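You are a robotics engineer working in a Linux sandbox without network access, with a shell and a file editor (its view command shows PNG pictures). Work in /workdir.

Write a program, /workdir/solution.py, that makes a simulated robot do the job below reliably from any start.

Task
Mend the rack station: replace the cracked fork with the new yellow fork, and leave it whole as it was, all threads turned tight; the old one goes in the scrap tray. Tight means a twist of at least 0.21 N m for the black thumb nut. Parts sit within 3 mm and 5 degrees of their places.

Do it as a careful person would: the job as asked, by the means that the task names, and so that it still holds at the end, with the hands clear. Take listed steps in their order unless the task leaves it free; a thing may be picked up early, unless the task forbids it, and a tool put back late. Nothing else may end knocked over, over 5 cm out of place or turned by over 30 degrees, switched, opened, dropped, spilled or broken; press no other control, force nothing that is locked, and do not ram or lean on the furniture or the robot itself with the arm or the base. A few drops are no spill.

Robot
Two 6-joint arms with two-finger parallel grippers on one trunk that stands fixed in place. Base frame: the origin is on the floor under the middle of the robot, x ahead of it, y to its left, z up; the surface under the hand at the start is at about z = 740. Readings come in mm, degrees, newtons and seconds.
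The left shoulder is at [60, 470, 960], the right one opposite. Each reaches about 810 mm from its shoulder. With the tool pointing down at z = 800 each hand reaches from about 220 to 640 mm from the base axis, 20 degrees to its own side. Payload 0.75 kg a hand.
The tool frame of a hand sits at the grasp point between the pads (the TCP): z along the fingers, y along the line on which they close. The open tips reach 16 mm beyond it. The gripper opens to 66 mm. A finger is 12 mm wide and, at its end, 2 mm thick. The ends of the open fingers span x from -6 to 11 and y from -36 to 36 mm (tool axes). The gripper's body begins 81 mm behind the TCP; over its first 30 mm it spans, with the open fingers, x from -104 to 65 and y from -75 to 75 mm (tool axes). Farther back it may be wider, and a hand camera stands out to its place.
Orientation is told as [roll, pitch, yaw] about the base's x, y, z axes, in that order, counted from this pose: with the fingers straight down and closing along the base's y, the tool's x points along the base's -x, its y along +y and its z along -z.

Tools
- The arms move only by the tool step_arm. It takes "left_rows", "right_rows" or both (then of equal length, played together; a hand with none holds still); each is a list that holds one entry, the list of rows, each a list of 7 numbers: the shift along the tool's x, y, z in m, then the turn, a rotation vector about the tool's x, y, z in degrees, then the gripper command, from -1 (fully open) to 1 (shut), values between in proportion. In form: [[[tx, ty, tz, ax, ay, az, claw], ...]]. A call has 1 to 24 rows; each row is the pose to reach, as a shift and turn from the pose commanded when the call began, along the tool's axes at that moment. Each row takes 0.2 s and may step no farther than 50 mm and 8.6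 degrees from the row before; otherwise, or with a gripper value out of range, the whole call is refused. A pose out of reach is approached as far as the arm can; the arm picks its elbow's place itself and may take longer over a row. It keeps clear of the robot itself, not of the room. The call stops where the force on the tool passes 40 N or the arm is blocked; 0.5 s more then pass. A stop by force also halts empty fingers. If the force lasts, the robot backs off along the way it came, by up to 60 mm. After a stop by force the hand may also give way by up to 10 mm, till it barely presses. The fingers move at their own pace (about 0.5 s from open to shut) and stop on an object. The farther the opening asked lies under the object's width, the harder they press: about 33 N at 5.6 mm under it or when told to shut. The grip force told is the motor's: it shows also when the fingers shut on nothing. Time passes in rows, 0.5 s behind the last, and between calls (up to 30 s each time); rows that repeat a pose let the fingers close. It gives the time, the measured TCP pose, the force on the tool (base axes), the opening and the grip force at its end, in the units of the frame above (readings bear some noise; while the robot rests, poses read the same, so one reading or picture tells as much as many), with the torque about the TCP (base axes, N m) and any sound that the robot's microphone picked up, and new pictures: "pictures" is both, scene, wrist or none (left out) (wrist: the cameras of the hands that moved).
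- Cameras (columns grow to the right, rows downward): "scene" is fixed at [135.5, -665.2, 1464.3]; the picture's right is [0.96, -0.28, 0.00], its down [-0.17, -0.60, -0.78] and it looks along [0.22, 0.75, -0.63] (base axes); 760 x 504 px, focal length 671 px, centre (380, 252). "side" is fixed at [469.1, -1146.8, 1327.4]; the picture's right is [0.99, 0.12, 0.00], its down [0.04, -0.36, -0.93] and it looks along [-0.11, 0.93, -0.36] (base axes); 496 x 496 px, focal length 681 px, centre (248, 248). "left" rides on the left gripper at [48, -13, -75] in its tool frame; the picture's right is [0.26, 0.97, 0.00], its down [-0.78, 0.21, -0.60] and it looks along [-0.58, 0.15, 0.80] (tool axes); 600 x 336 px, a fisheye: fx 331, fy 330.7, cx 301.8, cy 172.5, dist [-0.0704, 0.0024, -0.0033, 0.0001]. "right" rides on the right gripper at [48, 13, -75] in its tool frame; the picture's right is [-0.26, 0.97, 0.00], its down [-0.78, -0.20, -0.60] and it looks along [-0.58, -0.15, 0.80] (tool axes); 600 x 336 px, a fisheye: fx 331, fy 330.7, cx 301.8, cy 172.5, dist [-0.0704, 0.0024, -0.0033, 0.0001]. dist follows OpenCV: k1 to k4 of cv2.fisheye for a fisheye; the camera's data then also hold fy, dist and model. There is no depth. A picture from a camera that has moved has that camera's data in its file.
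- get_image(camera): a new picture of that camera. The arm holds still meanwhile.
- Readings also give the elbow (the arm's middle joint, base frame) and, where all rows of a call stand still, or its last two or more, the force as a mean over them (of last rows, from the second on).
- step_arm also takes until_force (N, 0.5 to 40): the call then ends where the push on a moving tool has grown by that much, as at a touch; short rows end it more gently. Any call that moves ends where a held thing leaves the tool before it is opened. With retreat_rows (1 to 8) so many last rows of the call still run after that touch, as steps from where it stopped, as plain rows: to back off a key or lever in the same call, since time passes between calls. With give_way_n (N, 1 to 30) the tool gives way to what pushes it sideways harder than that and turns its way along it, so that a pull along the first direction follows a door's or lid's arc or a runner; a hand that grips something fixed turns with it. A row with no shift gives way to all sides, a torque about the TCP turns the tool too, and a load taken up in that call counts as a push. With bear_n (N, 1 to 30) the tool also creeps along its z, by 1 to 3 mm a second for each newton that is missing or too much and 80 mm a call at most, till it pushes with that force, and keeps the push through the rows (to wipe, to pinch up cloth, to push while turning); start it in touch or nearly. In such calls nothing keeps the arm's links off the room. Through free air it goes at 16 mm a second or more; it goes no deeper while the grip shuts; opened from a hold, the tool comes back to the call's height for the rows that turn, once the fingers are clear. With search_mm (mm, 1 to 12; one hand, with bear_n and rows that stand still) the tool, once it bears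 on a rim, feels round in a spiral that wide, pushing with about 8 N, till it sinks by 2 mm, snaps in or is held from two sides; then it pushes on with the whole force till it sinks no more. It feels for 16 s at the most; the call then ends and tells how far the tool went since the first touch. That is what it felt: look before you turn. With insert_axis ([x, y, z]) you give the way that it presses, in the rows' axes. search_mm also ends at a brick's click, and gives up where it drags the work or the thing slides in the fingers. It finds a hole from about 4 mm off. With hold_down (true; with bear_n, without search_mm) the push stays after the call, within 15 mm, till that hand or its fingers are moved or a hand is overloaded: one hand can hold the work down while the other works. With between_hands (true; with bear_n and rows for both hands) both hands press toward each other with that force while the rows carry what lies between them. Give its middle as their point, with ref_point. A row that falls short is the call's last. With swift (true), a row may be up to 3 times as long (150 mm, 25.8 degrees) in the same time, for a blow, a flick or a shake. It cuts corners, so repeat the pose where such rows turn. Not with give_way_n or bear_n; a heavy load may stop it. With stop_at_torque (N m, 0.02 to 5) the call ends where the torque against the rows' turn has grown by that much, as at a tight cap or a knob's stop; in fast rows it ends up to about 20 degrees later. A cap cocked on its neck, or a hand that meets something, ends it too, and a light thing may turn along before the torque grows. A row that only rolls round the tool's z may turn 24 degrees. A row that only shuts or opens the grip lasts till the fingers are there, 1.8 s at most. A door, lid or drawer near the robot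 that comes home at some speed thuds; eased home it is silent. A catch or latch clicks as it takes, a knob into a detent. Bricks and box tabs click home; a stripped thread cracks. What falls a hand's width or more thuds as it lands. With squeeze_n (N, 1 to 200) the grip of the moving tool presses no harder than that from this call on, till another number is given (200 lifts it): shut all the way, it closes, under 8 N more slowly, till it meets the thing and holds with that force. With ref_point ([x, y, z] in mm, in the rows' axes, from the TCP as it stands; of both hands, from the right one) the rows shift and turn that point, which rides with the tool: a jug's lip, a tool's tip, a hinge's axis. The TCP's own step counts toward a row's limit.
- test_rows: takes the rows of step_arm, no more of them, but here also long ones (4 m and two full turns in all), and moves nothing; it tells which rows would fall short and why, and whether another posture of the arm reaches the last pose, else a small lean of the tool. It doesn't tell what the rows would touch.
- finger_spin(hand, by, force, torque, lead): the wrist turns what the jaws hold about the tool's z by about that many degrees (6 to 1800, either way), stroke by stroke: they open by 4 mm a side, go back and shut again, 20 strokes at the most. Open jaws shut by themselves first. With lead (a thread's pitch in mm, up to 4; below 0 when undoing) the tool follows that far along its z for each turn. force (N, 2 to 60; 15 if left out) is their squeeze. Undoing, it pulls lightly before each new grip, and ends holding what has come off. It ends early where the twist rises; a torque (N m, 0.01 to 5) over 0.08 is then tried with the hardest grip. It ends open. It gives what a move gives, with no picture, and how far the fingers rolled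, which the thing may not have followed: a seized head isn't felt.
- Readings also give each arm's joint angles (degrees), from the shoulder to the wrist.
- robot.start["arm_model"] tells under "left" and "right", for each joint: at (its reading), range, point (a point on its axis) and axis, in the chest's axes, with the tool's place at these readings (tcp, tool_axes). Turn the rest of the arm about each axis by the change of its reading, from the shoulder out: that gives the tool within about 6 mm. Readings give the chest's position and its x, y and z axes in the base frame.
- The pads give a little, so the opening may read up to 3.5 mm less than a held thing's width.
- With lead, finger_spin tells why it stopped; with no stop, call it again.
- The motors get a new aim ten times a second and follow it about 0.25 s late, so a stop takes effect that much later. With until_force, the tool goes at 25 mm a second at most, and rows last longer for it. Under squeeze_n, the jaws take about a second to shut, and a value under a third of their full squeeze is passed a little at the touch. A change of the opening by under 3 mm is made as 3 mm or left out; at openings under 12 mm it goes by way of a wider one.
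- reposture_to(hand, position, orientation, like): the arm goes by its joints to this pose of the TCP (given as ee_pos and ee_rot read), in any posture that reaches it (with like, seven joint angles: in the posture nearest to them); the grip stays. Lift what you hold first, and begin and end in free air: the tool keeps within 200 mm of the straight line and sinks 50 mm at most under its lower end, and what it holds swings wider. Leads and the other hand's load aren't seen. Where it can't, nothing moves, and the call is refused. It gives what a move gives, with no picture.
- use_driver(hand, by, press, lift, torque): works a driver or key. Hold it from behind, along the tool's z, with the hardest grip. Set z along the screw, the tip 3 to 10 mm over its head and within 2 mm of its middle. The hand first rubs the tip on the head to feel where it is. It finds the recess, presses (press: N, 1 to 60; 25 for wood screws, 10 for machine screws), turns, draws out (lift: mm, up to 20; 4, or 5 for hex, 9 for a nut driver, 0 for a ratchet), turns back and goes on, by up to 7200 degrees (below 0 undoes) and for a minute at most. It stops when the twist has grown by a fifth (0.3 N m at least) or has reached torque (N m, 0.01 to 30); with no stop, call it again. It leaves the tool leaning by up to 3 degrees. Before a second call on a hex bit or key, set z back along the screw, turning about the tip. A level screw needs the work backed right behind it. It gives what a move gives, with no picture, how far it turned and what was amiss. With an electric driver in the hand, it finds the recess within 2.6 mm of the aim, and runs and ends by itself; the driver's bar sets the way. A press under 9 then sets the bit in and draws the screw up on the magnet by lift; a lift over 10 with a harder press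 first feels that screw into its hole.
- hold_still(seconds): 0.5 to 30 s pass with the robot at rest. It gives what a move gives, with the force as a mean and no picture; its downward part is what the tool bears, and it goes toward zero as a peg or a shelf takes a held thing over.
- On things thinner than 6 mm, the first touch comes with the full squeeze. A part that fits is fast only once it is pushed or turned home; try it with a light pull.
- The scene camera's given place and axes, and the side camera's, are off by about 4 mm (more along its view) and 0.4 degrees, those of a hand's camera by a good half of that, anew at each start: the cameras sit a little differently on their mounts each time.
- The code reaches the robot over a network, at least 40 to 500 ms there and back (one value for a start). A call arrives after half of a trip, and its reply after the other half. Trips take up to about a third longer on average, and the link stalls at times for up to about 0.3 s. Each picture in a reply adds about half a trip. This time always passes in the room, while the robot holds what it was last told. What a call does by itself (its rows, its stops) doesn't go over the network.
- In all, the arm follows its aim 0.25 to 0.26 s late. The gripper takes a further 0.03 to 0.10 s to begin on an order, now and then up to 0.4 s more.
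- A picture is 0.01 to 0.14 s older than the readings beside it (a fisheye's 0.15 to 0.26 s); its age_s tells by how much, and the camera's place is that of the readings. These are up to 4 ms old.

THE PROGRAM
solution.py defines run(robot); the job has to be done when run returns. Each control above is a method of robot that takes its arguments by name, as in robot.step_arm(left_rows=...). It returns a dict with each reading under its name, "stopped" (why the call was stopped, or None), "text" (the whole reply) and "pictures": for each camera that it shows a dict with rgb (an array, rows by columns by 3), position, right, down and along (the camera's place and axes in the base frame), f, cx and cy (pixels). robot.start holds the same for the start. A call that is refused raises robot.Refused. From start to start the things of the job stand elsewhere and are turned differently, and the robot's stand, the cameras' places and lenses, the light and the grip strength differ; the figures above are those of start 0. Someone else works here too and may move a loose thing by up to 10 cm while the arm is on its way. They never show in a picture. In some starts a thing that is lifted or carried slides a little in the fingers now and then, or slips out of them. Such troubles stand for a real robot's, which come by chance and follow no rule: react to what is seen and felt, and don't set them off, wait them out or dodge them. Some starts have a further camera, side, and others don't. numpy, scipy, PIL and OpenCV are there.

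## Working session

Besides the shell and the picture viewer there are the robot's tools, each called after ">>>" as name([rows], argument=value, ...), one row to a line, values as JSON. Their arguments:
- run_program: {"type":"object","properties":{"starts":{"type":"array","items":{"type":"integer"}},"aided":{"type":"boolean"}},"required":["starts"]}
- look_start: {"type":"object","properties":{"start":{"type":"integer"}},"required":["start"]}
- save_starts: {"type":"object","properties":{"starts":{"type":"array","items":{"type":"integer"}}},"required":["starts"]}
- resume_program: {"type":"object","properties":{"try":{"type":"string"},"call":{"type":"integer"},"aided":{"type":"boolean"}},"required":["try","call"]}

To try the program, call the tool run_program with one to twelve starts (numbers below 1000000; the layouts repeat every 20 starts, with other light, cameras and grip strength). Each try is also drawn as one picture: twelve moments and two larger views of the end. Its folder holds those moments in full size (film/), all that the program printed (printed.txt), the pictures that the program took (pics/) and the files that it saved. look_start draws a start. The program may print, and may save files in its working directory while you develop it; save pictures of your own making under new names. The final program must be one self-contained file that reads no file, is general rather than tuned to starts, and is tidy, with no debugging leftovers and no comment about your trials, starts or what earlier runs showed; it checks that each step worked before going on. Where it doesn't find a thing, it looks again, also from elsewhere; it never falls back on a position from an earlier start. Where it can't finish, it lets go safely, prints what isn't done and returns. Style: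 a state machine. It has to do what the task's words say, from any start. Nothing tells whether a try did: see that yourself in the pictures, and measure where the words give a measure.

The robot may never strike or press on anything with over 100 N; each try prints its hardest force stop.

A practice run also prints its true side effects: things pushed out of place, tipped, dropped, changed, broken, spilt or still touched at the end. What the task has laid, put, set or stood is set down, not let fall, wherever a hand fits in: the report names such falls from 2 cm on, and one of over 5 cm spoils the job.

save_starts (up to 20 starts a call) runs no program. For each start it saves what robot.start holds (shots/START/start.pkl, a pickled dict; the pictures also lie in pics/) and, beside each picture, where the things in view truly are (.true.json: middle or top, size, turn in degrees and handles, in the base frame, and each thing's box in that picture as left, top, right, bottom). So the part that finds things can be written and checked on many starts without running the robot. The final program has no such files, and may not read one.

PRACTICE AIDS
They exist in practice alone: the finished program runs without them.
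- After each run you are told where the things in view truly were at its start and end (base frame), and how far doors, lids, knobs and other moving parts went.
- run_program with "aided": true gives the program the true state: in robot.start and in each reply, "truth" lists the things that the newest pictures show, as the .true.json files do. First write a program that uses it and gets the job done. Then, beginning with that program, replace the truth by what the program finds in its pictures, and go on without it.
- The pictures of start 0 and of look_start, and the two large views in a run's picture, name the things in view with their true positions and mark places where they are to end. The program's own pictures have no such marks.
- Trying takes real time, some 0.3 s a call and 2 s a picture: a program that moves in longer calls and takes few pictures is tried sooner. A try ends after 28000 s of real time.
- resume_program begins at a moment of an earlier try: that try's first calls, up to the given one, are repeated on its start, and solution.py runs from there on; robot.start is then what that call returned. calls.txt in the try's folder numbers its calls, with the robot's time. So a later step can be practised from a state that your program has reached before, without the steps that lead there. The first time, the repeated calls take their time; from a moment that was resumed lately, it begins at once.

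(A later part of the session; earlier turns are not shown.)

```bash
cd /workdir && wc -l dev/p*.py && cat dev/opts.py && cat dev/mk.sh && cat dev/r.sh
```

```text
    97 dev/p1_geom.py
   138 dev/p2_shapes.py
   136 dev/p3_parts.py
   280 dev/p4_view.py
   306 dev/p5_arm.py
   156 dev/p65_kit.py
   106 dev/p6_room.py
   145 dev/p75_find.py
   231 dev/p7_plan.py
   644 dev/p8_job.py
    75 dev/parmodel.py
     6 dev/pics.py
  2320 total
RESUME=None; VERB=False; LOUD=''.split(',')
def EXP(J):
    rng=np.random.default_rng(int(abs(REC.start['left_ee_pos'][0])*10))
    J.survey(); H=J.kit.holder; J.choose(); m=J.move; arm=m.arm
    m.target=J.station@pose((-160,-40 if arm.side=='right' else 20,0))
    J.approach(); J.grasp(); J.set_down()
    def th(): return [t for t in REC.last['truth'] if 'holder' in t['name']][0]
    for k in range(14):
        h=HEIGHTS[k%len(HEIGHTS)]; long=k//len(HEIGHTS)%2
        m.start=H.at; J.move=m
        while J.approach() is not State.GRASP: m.start=H.at
        J.shut_on(); J.held=inv(arm.tool)@H.at; t0=arm.tool; home=m.target[:2,3]-H.at[:2,3]
        a=np.arctan2(*(home/15+rng.normal(size=2))[::-1]); d=np.array([np.cos(a),np.sin(a),0])*11.5
        arm.go(raised(t0,h),pace=4.); arm.go(pose(d)@raised(t0,h),pace=12.); b=th()
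        send=REC.r.step_arm; key=arm.side+'_rows'; first=int(rng.integers(0,3))
        class R:
            Refused=REC.Refused
            def step_arm(s,**kw):
                for r in kw[key][0][first:first+(9 if long else 2)]: r[6]=1-2*30.6/66
                return REC.step_arm(**kw)
        arm.robot=R(); arm.go(pose(2*d)@raised(t0,h),pace=12.); arm.robot=REC; c=th(); arm.send([arm.aim]*4); e=th(); g=arm.gap
        arm.fingers_to(66); arm.send([arm.aim]*4); f=th()
        say('DROP h',b['centre'][2]-802,'long',long,'row',first,'dir',(arm.tool[:3,:3].T@d)[:2],'tilt',c['tilt'],e['tilt'],f['tilt'],'gap',g,'moved',(arm.tool[:3,:3].T@(np.array(f['centre'])-b['centre']))[:2])
        if f['tilt']>30: return
        at=J.station@inv(J.S0)@upright(*f['centre'][:2],740,f['yaw']+90); H.at=upright(*at[:2,3],740,yaw_of(at)); H.place=Place.TABLE
        arm.go(drawn_up(arm.tool,90),pace=15.)
HEIGHTS=(8,17,26)
cd /workdir/dev; cat p1_geom.py p2_shapes.py p3_parts.py p4_view.py p5_arm.py p6_room.py p65_kit.py p7_plan.py p75_find.py p8_job.py "$@" > ../solution.py
# sh dev/r.sh [RUN CALL] [LOUD states]
if [ -n "$2" ]; then R="('$1',$2)"; else R=None; fi
echo "RESUME=$R; VERB=False; LOUD='$3'.split(',')" > /workdir/dev/opts.py; sh /workdir/dev/mk.sh rec.py
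```

```bash
cd /workdir && cat dev/p8_job.py | sed -n 1,420p
```

```text
# --------------------------------------------------------------------------
# The job
# --------------------------------------------------------------------------

State = Enum("State", "SURVEY CHOOSE SEARCH APPROACH UNSCREW GRASP SET_DOWN LOWER_ON RUN_DOWN TIGHTEN SLIDE_IN INSPECT "
                      "RECOVER RETIRE DONE")

PITCH = 1.25
STROKE_END = 160.0
GROOVE_PLAY = 2.0
GROOVE_FEELS = np.array([(0, 0), (-2, 0), (2, 0), (0, 1.5), (0, -1.5), (-3.5, 0), (3.5, 0)], float)
FIRST_GAP = 1.2
TOUCH_TWIST = 0.14
WRIST_FRICTION = 0.07
TIGHT_TWISTS = (0.35, 0.35, 0.35, 0.35, 0.32, 0.29, 0.26)
MAX_SETBACKS = 25
DEAD_END_SETBACKS = 9
WIDE_LOOK = dict(distance=260, lean=0)
NEAR_LOOK = dict(distance=180, lean=28)


def flat_doubt(shift, yaw):
    return spread(shift, shift, 0.05, 0.05, 0.05, yaw)


class Job:
    """The state machine. Each state's method does its step, checks it, and names the next state."""

    def __init__(self, robot):
        self.robot = robot
        self.arms = [Arm(robot, "left"), Arm(robot, "right")]
        self.kit = Kit()
        self.station = None
        self.ground = UNSEEN_GROUND
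        self.move = None
        self.held = None
        self.setbacks = 0

    def run(self, state=State.SURVEY):
        while state is not State.DONE:
            try:
                state = getattr(self, state.name.lower())()
            except (Setback, self.robot.Refused, ValueError) as trouble:
                print(f"{state.name.lower()}: {trouble}")
                self.setbacks += DEAD_END_SETBACKS if isinstance(trouble, DeadEnd) else 1
                state = State.DONE if state is State.RETIRE else State.RECOVER

    # Seeing.

    def things(self, *but):
        return [] if self.station is None else [(BASE, self.station)] + self.kit.things(*but)

    def relief(self):
        """The heights to keep above. A lost part may stand anywhere on the table, or where it last was."""
        lost = [part for part in self.kit.those(Place.LOST) if part.at is not None]
        floor = TABLE_Z + max((part.top + 8 for part in lost), default=0)
        things = self.things() + [(part.shape, part.at) for part in lost]
        return Relief(np.maximum(self.ground, np.float32(floor)), things)

    def load_of(self, arm):
        """The part in this hand, if any."""
        if self.move and self.move.arm is arm and self.move.part.place is Place.HAND:
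            return self.move.part
        return None

    def look(self, arm):
        """Takes a hand's picture, checks how its load sits, and takes its bearings on the station."""
        view = arm.look()
        load = self.load_of(arm)
        if load:
            self.watch_load(arm, view, load)
            view.blockers.append((load.shape, inv(arm.mount) @ self.held))
        if self.station is not None:
            firm = [part for part in self.kit.those(Place.SEAT) if part.tight]
            group = [(BASE, pose())] + [(part.shape, inv(self.station) @ part.at) for part in firm]
            arm.sight(view, group, self.station, others=self.kit.things(*firm), least=0.4)
        return view

    def watch_load(self, arm, view, load):
        """Follows a part that slides in the fingers; the holder may also roll between them."""
        pivot = inv(self.held) @ TIPS
        group, guess = [(load.shape, inv(pivot))], inv(arm.mount) @ TIPS
        roll = np.r_[0, 0, 0, pivot[2, :3]] * (2.0 if load.shape is HOLDER else 0.0)
        others = seen_from(arm.camera, self.things())
        still, slid = (locate(view, group, guess, turned_doubt(spread(*sigmas) + np.outer(roll, roll), guess), others)
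                       for sigmas in ((0.3, 0.3, 0.3, 0.3, 0.5, 0.3), (3.5, 0.6, 3.5, 1, 6, 1)))
        fit = slid if slid.score > still.score + 0.06 else still
        if fit.score > 0.42:
            self.held = arm.mount @ fit.at @ inv(pivot)

    def confirm(self, arm, view, part, shift=6.0, least=0.5):
        """Measures anew where a part is that no hand holds. Tells whether it is there, as far as the view shows."""
        doubt = flat_doubt(shift, 0.05 if not part.period else 3.0 if part.shape is HOLDER else shift)
        if part.place is Place.ASTRAY:
            doubt = spread(*[shift / 2] * 6)
        centring = pose(part.shape.middle)
        at, fit = arm.sight(view, [(part.shape, inv(centring))], part.at @ centring, doubt, self.things(part), least)
        if at is not None:
            part.at = at @ inv(centring)
        return at is not None or fit.count < 12

    def is_missing(self, part, sights, least=0.5):
        """Whether a part ought to show well in one of the sights, and shows in none."""
        fits = [locate(view, part.group, inv(camera) @ part.at, turned_doubt(PLACE_DOUBT, inv(camera)),
                       seen_from(camera, self.things(part))) for view, camera in sights]
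        return max((fit.score for fit in fits if fit.count >= 25), default=1) < least

    def review(self, sights):
        """Gives up for lost the parts that are missing in these sights."""
        for part in self.kit.those(Place.SEAT, Place.TABLE, Place.TRAY, Place.ASTRAY):
            if self.is_missing(part, sights):
                part.place = Place.LOST

    @staticmethod
    def lose(part, what):
        part.place = Place.LOST
        raise Setback(f"{part.name} {what}")

    def far_sights(self):
        """Pictures of the whole table from ever more places, each with its camera's pose."""
        view = View(self.robot.get_image(camera="scene")["pictures"]["scene"])
        yield view, view.told
        for shift in ((0, 0, 0), (70, -110, -30), (40, 60, -50)):
            for arm in self.arms:
                self.park(arm, shift)
                yield self.look(arm), arm.camera
                self.park(arm)

    def close_sights(self, spot, count, distance, lean):
        """Pictures of a spot from the sides that show most of it, as near to that distance and lean as may be."""
        relief, around = self.relief(), spot + np.r_[ring(18, 0, count=8), ring(9, 6, count=4)]
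        arms = sorted(self.arms, key=lambda arm: abs(arm.chain.shoulder[1] - spot[1]))
        stands = []
        for yaw in (45, -45, 100, -100, 0, 145, -145):
            for less, away, arm in product((0, lean), distance + np.arange(0, 121, 20), arms):
                tool = hand_at(*spot, yaw, lean - less) @ pose(-carry(arm.mount, (0, -0.15 * away, away)))
                if relief.admits(raised(tool, -15), FULL_GAP, 10) and arm.reaches(tool, 0):
                    camera = tool @ arm.mount
                    shown = unhidden(carry(inv(camera), around), seen_from(camera, self.things())).mean()
                    stands.append((away / 400 + less / 100 - shown, arm, tool))
                    break
        for _, arm, tool in sorted(stands, key=lambda stand: stand[0])[:count]:
            self.park(self.other(arm))
            self.travel(arm, tool)
            yield self.look(arm), arm.camera

    def sweep(self, spot):
        """Sights of the table: around this spot, then of all of it from afar, then piece by piece."""
        spot = np.r_[spot[:2], TABLE_Z + 20]
        yield from self.close_sights(spot, 2, **WIDE_LOOK)
        for arm in self.arms:
            self.park(arm)
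        yield from islice(self.far_sights(), 3)
        pieces = carry(self.station, sheet(-160, 50, -260, 220, 20, 170))
        for piece in sorted(pieces, key=lambda piece: np.linalg.norm(piece - spot)):
            yield from self.close_sights(piece, 1, **WIDE_LOOK)

    def pick_out(self, view, camera, group, spots, yaws, others=(), tint=None):
        """The best fit of the group, upright anywhere on the spots: its pose and its score."""
        back = inv(camera)
        doubt = turned_doubt(spread(5, 5, 1.5, 0.7, 0.7, 5), back)
        fits = [locate(view, group, back @ at, doubt, seen_from(camera, others), tries=1)
                for at in scan(view, camera, group, spots, yaws, others, tint)]
        best = max((fit for fit in fits if fit.count > 20), key=lambda fit: fit.score, default=None)
        if best is None:
            return None, 0.0
        at = camera @ best.at
        return upright(*at[:2, 3], TABLE_Z, yaw_of(at)), best.score

    def find(self, part, sights):
        """Looks for a part that stands on the table until a picture shows it well."""
        x, y = self.station[:2, 3]
        spots = grid(max(x - 280, STAND_FRONT), x + 80, y - 360, y + 340, 4)
        yaws = np.arange(0, part.period, 6 if part.shape is TRAY else 10)
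        best, best_score = None, 0.52
        for view, camera in sights:
            at, score = self.pick_out(view, camera, part.group, spots, yaws, self.things(part), part.tint)
            if score > best_score:
                best, best_score = at, score
            if best_score > 0.68:
                break
        if best is None:
            raise DeadEnd(f"{part.name} is nowhere to be seen")
        part.place, part.at = Place.TABLE, part.alike(best)

    # Moving.

    def other(self, arm):
        return self.arms[arm is self.arms[0]]

    def go(self, arm, target, **options):
        reply = arm.go(target, **options)
        load = self.load_of(arm)
        if load and abs(arm.gap - self.move.width) > 3.5:
            load.at = arm.tool @ self.held
            self.lose(load, "has left the hand")
        if reply["stopped"]:
            raise Setback(f"the {arm.side} arm was stopped")

    def travel(self, arm, target):
        """Goes to the target over everything in the way.

        A load is carried slowly and low. The tall holder goes step by step, for it would topple if it slid down in the
        fingers and were dragged on.
        """
        load, target = self.load_of(arm), arm.within_reach(target)
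        line = [arm.tool, *arm.course(arm.tool, target, 12.0)[:-4], target]
        heights = np.array([tool[2, 3] for tool in line])
        levels = np.full(len(line), heights.min()) if load else heights
        relief = self.relief()
        points = np.r_[HAND_BODY, finger_points(arm.gap), carry(self.held, load.cloud) if load else np.zeros((0, 3))]
        for _ in range(2):
            tools = [arm.within_reach(raised(tool, rise)) for tool, rise in zip(line, levels - heights)]
            needed = [tool[2, 3] + 14 - relief.room(carry(tool, points), 16) for tool in tools]
            levels = np.maximum(levels, 4 * np.ceil(maximum_filter1d(needed, 3) / 4))
        levels = np.minimum(np.maximum.accumulate(levels), np.maximum.accumulate(levels[::-1])[::-1])
        bends = np.flatnonzero(np.r_[True, np.abs(np.diff(levels, 2)) > 0.5, True])
        if load is self.kit.holder:
            bends = range(len(line))
        for stop in [raised(line[k], levels[k] - heights[k]) for k in bends] + [target]:
            if np.abs(between(arm.tool, arm.within_reach(stop))).max() > 4:
                self.go(arm, stop, pace=12.0 if load else 30.0)

    def park(self, arm, shift=(0, 0, 0)):
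        """Takes a hand up and out to its own side, from where its camera overlooks the table."""
        side = 1 if arm.side == "left" else -1
        x, y, z = np.array([230, 330, 1030]) + shift
        middle = (450, 0) if self.station is None else self.station[:2, 3] - (60, 0)
        self.travel(arm, hand_at(x, side * y, z, np.degrees(np.arctan2(middle[1] - side * y, middle[0] - x))))

    def draw(self, shift, steps=1):
        """Draws the held part straight out by this shift, and on while the soft arm lags far behind."""
        part, arm = self.move.part, self.move.arm
        begin, length = arm.tool, np.linalg.norm(shift)
        for share in chain(np.arange(1, steps + 1) / steps, 1 + np.array([4, 8, 12]) / length):
            self.go(arm, pose(share * shift) @ begin, pace=4.0, free=False)
            if between(begin, arm.tool)[:3] @ unit(shift) > length - 7:
                return
        self.go(arm, begin, pace=4.0, free=False)
        self.lose(part, "does not come free")

    def way_out_of_fork(self):
        """If the hand holds the holder between a fork's prongs: the shift that takes it out."""
        part = self.move.part
        x, y, z = (inv(self.station @ part.seat) @ self.move.arm.tool @ self.held)[:3, 3]
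        if part.shape is HOLDER and -50 < x < 10 and abs(y) < 12 and abs(z) < 10:
            return self.station[:3, :3] @ (-70 - x, 0, 1.5)
        return None

    def holding(self, height):
        """The tool's pose that has the held part this far above its target."""
        return raised(self.move.target, height) @ inv(self.held)

    def off_target(self):
        """The step from its target to where the held part is."""
        return between(self.move.target, self.move.arm.tool @ self.held)

    def press_down(self, rest=0.0, wiggle=0.0):
        """Lowers the held part until the hand lags behind because it stands. Gives its height there."""
        for height in rest - np.array([2.5, 5, 7.5, 10, 13]):
            self.go(self.move.arm, self.holding(height), pace=1.2, free=False, wiggle=wiggle)
            stands = self.off_target()[2]
            if stands - height > 3 and (stands < rest + 2.5 or stands - height > 10):
                break
        return stands

    def let_go(self, place):
        """Opens the hand and draws it up clear of the part. Gives a picture from there."""
        move, part = self.move, self.move.part
        at = move.arm.tool @ self.held
        floor = move.target[2, 3] + (part.rest if place is Place.SEAT else 0)
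        part.at = at if place is Place.LOST else upright(*at[:2, 3], floor, yaw_of(at))
        part.place = place
        self.withdraw()
        return self.look(move.arm)

    def withdraw(self):
        arm = self.move.arm
        arm.fingers_to(self.move.opening)
        self.go(arm, drawn_up(arm.tool, self.clear_height() + 10), pace=15.0, free=False)

    def clear_height(self):
        """How far over its grip the fingertips are clear of the part's top."""
        part = self.move.part
        return carry(part.at, part.cloud)[:, 2].max() + 26 - (part.at @ self.move.grip)[2, 3]

    # States.

    def survey(self):
        kit = self.kit
        for arm in self.arms:
            self.park(arm)
        seated = [kit.old_fork, kit.bar, *kit.nuts, kit.holder]
        group = [(BASE, pose())] + [(part.shape, part.seat) for part in seated]
        for view, camera in self.far_sights():
            at, score = self.pick_out(view, camera, group, grid(280, 640, -300, 300, 5), range(-30, 31, 10))
            if score > 0.52:
                self.station = at
                break
        else:
            raise DeadEnd("the station is nowhere to be seen")
        for part in seated:
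            part.place, part.at = Place.SEAT, self.station @ part.seat
        sights = self.far_sights()
        first = list(islice(sights, 3))
        for part in (kit.tray, kit.new_fork):
            self.find(part, chain(first, sights))
        self.ground = ground_heights(first, self.things(), self.station)
        return State.CHOOSE

    def choose(self):
        kit, self.move = self.kit, None
        if self.setbacks > MAX_SETBACKS:
            return State.RETIRE
        if self.ground is UNSEEN_GROUND:
            return State.SURVEY
        if kit.those(Place.LOST):
            return State.SEARCH
        if not kit.nut_to_turn() and not kit.need():
            return State.INSPECT
        self.move = next_move(kit, self.arms, self.station, self.ground)
        if self.move.part.place is not Place.SEAT:
            self.move.part.at = self.move.start
        return State.APPROACH

    def search(self):
        """Finds a lost part again, wherever and however it lies, unless the first looks show that more is amiss."""
        lost = self.kit.those(Place.LOST)
        for arm in self.arms:
            self.park(arm)
        if self.kit.tray in lost:
            self.find(self.kit.tray, self.far_sights())
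            return State.CHOOSE
        part, last = lost[0], lost[0].at
        sweep = self.sweep(part.middle())
        first = list(islice(sweep, 2))
        self.review(first)
        if self.kit.those(Place.LOST) != lost:
            return State.CHOOSE
        finder = Finder(part, self.kit, self.station)
        sights, tried, best, best_score = [], [], None, 0.47
        for sight in chain(first, sweep):
            sights.append(sight)
            hint = finder.hint(sights, last, tried)
            if hint is not None:
                part.at = hint
                tried.append(part.middle())
                score, at = finder.identify(hint, [*self.close_sights(part.middle(), 3, **NEAR_LOOK), sight][:3])
                if score > best_score:
                    best, best_score = at, score
                part.at = last
            if best_score > 0.62 or len(tried) > 5:
                break
        if best is None:
            raise DeadEnd(f"{part.name} is nowhere to be seen")
        finder.note(best)
        return State.CHOOSE

    def approach(self):
        """Comes down over the part with open fingers, looking at each height."""
        part, arm, grip = self.move.part, self.move.arm, self.move.grip
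        self.park(self.other(arm))
        to_spin = part.shape is NUT and part.place is Place.SEAT
        clear, hover = self.clear_height(), 9.0 if to_spin else 0.0
        self.travel(arm, drawn_up(part.at @ grip, clear + 45))
        arm.fingers_to(self.move.opening)
        for height in (clear, 0, 0):
            view = self.look(arm)
            if part.place is Place.SEAT:
                if height and self.is_missing(part, [(view, arm.camera)], 0.4):
                    self.lose(part, "is not on its seat")
            elif not self.confirm(arm, view, part, least=0.5 if height else 0.4):
                self.lose(part, "is not where it was")
            elif np.abs(between(self.move.start, part.at)).max() > 12:
                return State.CHOOSE
            if height or arm.tool[2, 3] > (part.at @ grip)[2, 3] + hover + 6:
                self.go(arm, drawn_up(part.at @ grip, max(height, hover)), pace=10.0)
        if to_spin:
            if self.move.goal is not Place.SEAT:
                return State.UNSCREW
            return State.TIGHTEN if part.run_down else State.RUN_DOWN
        if not arm.settle(arm.within_reach(part.at @ grip), 0.9, 1.2):
            raise Setback(f"the fingers don't get around {part.name}")
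        return State.GRASP

    def shut_on(self):
        """Grips the part; the holder with a short stroke, lest the fingers snap at its cone if it slides down."""
        part, arm, width = self.move.part, self.move.arm, self.move.width
        arm.fingers_to(width - 5.5 if part.shape is HOLDER else 0)
        if abs(arm.gap - width) > 3.5:
            self.lose(part, "is not between the fingers")

    def grasp(self):
        part, arm = self.move.part, self.move.arm
        self.shut_on()
        self.confirm(arm, self.look(arm), part, {Place.SEAT: 0.5, Place.TABLE: 1.5, Place.ASTRAY: 4.0}[part.place], 0.4)
        self.held = inv(arm.tool) @ part.at
        rise = 16 if part.place is Place.TABLE else max(part.lift + 4, 16)
        part.place, sideways = Place.HAND, self.way_out_of_fork()
        if sideways is None:
            self.draw(rise * UP)
        else:
            self.draw(sideways, 8)
        if self.move.goal is not Place.SEAT:
            return State.SET_DOWN
        return State.SLIDE_IN if part.shape is HOLDER else State.LOWER_ON

    def nut_height(self):
        return self.move.part.at[2, 3] - TABLE_Z - NUT_SEAT

    def take_nut_anew(self, twist):
        """Opens the fingers, turns the wrist there, measures how high the nut stands and grips it."""
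        nut, arm = self.move.part, self.move.arm
        if arm.claw > 0:
            arm.fingers_to(nut.opening)
        arm.roll(twist - arm.twist, rest=3)
        view = self.look(arm)
        at, _ = arm.sight(view, nut.group, nut.at, spread(0.3, 0.3, 2.5, 1, 1, 0.05), self.things(nut))
        if at is not None:
            nut.at = raised(nut.at, 0.7 * (at[2, 3] - nut.at[2, 3]))
```

```bash
cd /workdir && cat dev/p8_job.py | sed -n 420,644p
```

```text
            nut.at = raised(nut.at, 0.7 * (at[2, 3] - nut.at[2, 3]))
        tool = nut.at @ self.move.grip
        if not arm.settle(tool @ rolled(yaw_of(inv(tool) @ arm.tool)), 1.3, 2.5):
            raise Setback(f"the fingers don't get around {nut.name}")
        self.shut_on()

    def turn_nut(self, angle, **options):
        """Turns the nut, clockwise above zero, by one stroke at most. Tells whether it stopped the hand."""
        nut, arm, way = self.move.part, self.move.arm, np.sign(angle)
        if arm.claw < 1 or way * (arm.twist + angle) > STROKE_END:
            self.take_nut_anew(-way * STROKE_END)
            if way > 0 and self.nut_height() > nut.rest - 2:
                self.go(arm, raised(arm.tool, (nut.at @ self.move.grip)[2, 3] - arm.tool[2, 3] - 5), free=False)
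        before = arm.twist
        reply = arm.roll(way * min(abs(angle), STROKE_END - way * before), **options)
        nut.at = raised(nut.at, min(PITCH * (before - arm.twist) / 360, nut.rest - self.nut_height()))
        return bool(reply["stopped"])

    def unscrew(self):
        nut, arm = self.move.part, self.move.arm
        nut.tight = nut.run_down = False
        for _ in range(14):
            self.turn_nut(-2 * STROKE_END)
            if self.nut_height() > nut.rest - 1.5:
                begin = arm.tool
                self.go(arm, raised(begin, 10), free=False)
                if arm.tool[2, 3] > begin[2, 3] + 4:
                    self.held, nut.place = inv(begin) @ nut.at, Place.HAND
                    self.draw(16 * UP)
                    return State.SET_DOWN
                self.go(arm, begin, free=False)
        raise Setback(f"{nut.name} does not come off")

    def set_down(self):
        """Carries the held part to its spot on the table or in the tray, and lets go of it once it stands."""
        move, tray = self.move, self.kit.tray
        part, arm = move.part, move.arm
        self.look(arm)
        for _ in range(3):
            part.at = arm.tool @ self.held
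            move.target = Planner(part, self.kit, self.arms, self.station, self.ground).put_away(move, inv(self.held))
            self.travel(arm, self.holding(50 if move.goal is Place.TRAY else 30))
            view = self.look(arm)
            if move.goal is not Place.TRAY:
                break
            before = tray.at
            if not self.confirm(arm, view, tray):
                self.find(tray, chain([(view, arm.camera)], self.far_sights()))
            move.target = tray.at @ inv(before) @ move.target
            if np.abs(between(before, tray.at)).max() < 10:
                break
        self.go(arm, self.holding(14), pace=8.0)
        self.look(arm)
        self.go(arm, self.holding(6), pace=2.0)
        if not -10 < self.press_down() < 6:
            if move.goal is Place.TABLE:
                self.ground = np.maximum(self.ground, tops([(part.shape, move.target)]))
            raise Setback(f"{part.name} does not come to stand")
        if move.lay is not None:
            self.setbacks += 1
            self.let_go(Place.LOST)
        elif not self.confirm(arm, self.let_go(move.goal), part):
            self.lose(part, "is not where it was put")
        return State.CHOOSE

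    def lower_on(self):
        """Threads the part onto its pins or studs."""
        part, arm, seat = self.move.part, self.move.arm, self.move.target
        self.travel(arm, self.holding(part.lead + 24))
        self.look(arm)
        for attempt in range(12):
            self.go(arm, self.holding(part.lead + 12), pace=5.0)
            self.look(arm)
            self.go(arm, self.holding(part.lead + 4), pace=1.5)
            if np.linalg.norm(self.off_target()[:2]) > 1.5 and attempt % 3 < 2:
                continue
            self.go(arm, self.holding(part.lead - 6), pace=0.55, free=False, wiggle=0.2 + 0.02 * attempt)
            self.look(arm)
            if self.off_target()[2] < part.lead - 2.8:
                break
        else:
            raise Setback(f"{part.name} does not go on")
        if self.press_down(part.rest, wiggle=0.15) > part.rest + 3:
            raise Setback(f"{part.name} sticks on its way down")
        part.tight = part.run_down = False
        view = self.let_go(Place.SEAT)
        part.at = raised(seat, part.rest)
        if not self.confirm(arm, view, part, 0.7):
            self.lose(part, "is not on its seat")
        part.tight = part.shape is not NUT
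        return State.CHOOSE

    def run_down(self):
        """Runs a nut down to just short of the bar, which rocks on the fork if one nut bears on it alone."""
        nut = self.move.part
        second = any(other.run_down for other in self.kit.nuts)
        for _ in range(18):
            rest = self.nut_height() - (-1.5 if second else FIRST_GAP)
            if rest < 0.2:
                break
            if self.turn_nut(360 * rest / PITCH, stop_at_torque=TOUCH_TWIST):
                self.turn_nut(-130)
                if self.nut_height() < 2.5:
                    break
        else:
            raise Setback(f"{nut.name} does not run down")
        nut.run_down = True
        self.withdraw()
        return State.CHOOSE

    def tighten(self):
        """Turns a nut down on the bar, then on in small steps until two readings in a row tell that it is tight.

        The twist aimed at lies well over the one asked for. It is eased where the fingers slip grip after grip.
        """
        nut, arm = self.move.part, self.move.arm
        if not any(self.turn_nut(160, pace=8.0, stop_at_torque=TOUCH_TWIST) for _ in range(7)):
            raise Setback(f"{nut.name} does not come to bear")
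        for tight in TIGHT_TWISTS:
            twists = [0.0]
            while len(twists) < 16 and arm.gap > nut.width - 1.5:
                self.turn_nut(5 if twists[-1] < 0.2 else 3)
                twists.append(arm.resistance - WRIST_FRICTION)
                if min(twists[-2:]) > tight - 0.04 and np.mean(twists[-2:]) > tight:
                    nut.tight, nut.at = True, self.station @ nut.seat
                    self.withdraw()
                    return State.CHOOSE
            self.take_nut_anew(wrap(arm.twist - 70, 180))
        raise Setback(f"{nut.name} does not get tight")

    def slide_in(self):
        """Slides the holder's groove into the fork, feeling sideways and up and down where it doesn't go."""
        part, arm, fork = self.move.part, self.move.arm, self.kit.new_fork
        seat = self.move.target = fork.at @ inv(fork.seat) @ part.seat
        groove = np.array([0, 0, GROOVE_PLAY])

        def tool(x, side=0.0, height=0.0):
            return seat @ pose(groove + (x, side, height)) @ inv(self.held)

        def where():
            return (inv(seat) @ arm.tool @ self.held)[:3, 3] - groove

        def push_home():
            feels, wish, trim = iter(GROOVE_FEELS), np.zeros(2), np.zeros(2)
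            while where()[0] < -1.5:
                before = where()[0]
                self.go(arm, tool(min(before + 11, 6), *wish + trim), pace=0.9, free=False, wiggle=0.15)
                trim = np.clip(trim + 0.6 * (wish - where()[1:]), -3, 3)
                if where()[0] < min(before + 4, -1.5):
                    wish = next(feels, None)
                    if wish is None:
                        return False
                    self.go(arm, tool(where()[0] - 4, *wish + trim), pace=1.5, free=False)
            return True

        self.travel(arm, tool(-70, 0, 10))
        self.look(arm)
        for _ in range(3):
            self.go(arm, tool(-46), pace=4.0)
            self.look(arm)
            arm.settle(tool(-38), 1.2, 1.0)
            if push_home():
                break
        else:
            raise Setback(f"{part.name} does not go into the fork")
        self.look(arm)
        self.go(arm, tool(4), pace=1.0, free=False, wiggle=0.15)
        self.press_down()
        part.tight = False
        seen = self.confirm(arm, self.let_go(Place.SEAT), part, 2.0)
        off = between(seat, part.at)
        if not seen or np.linalg.norm(off[:2]) > 2.5 or abs(off[5]) > 4:
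            self.lose(part, "is not on its seat")
        part.tight = True
        return State.CHOOSE

    def inspect(self):
        """Looks over the finished work."""
        spots = carry(self.station, (-30, 0, BAR_SEAT)), self.kit.old_fork.middle() + 10 * UP
        self.review([*self.close_sights(spots[0], 2, **WIDE_LOOK), *self.close_sights(spots[1], 1, **WIDE_LOOK)])
        if self.kit.those(Place.LOST):
            raise Setback("a part is not where it was put")
        return State.RETIRE

    def recover(self):
        """Draws the hand back from where things went wrong. What it holds is put down, to be taken anew."""
        move = self.move
        if self.setbacks > MAX_SETBACKS + 2:
            return State.RETIRE
        if move is None:
            return State.CHOOSE
        part, arm = move.part, move.arm
        part.failures += 1
        if part.place is not Place.HAND:
            arm.fingers_to(move.opening)
            self.go(arm, drawn_up(arm.tool, 50), pace=10.0, free=False)
            return State.CHOOSE
        sideways = self.way_out_of_fork()
        if sideways is not None:
            self.go(arm, pose(sideways) @ arm.tool, pace=4.0, free=False)
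        self.go(arm, raised(arm.tool, 40), pace=4.0, free=False)
        move.goal, move.target = Place.TABLE, move.start
        return State.SET_DOWN

    def retire(self):
        """Tells what is left undone, lets down what is still held, and takes the hands clear."""
        for part, goal in self.kit.undone():
            print(f"not done: {part.name} is not {'in the scrap tray' if goal is Place.TRAY else 'on its seat'}")
        for nut in self.kit.nuts:
            if not nut.tight:
                print(f"not done: {nut.name} is not tight")
        if self.move:
            part, arm = self.move.part, self.move.arm
            if part.place is Place.HAND:
                fall = self.relief().room(carry(arm.tool @ self.held, part.cloud), 0)
                arm.go(raised(arm.tool, -max(fall, 0)), pace=4.0, free=False)
                part.place, part.at = Place.LOST, arm.tool @ self.held
            arm.fingers_to(self.move.opening)
        for arm in self.arms:
            self.park(arm)
        return State.DONE


def run(robot):
    Job(robot).run()
```

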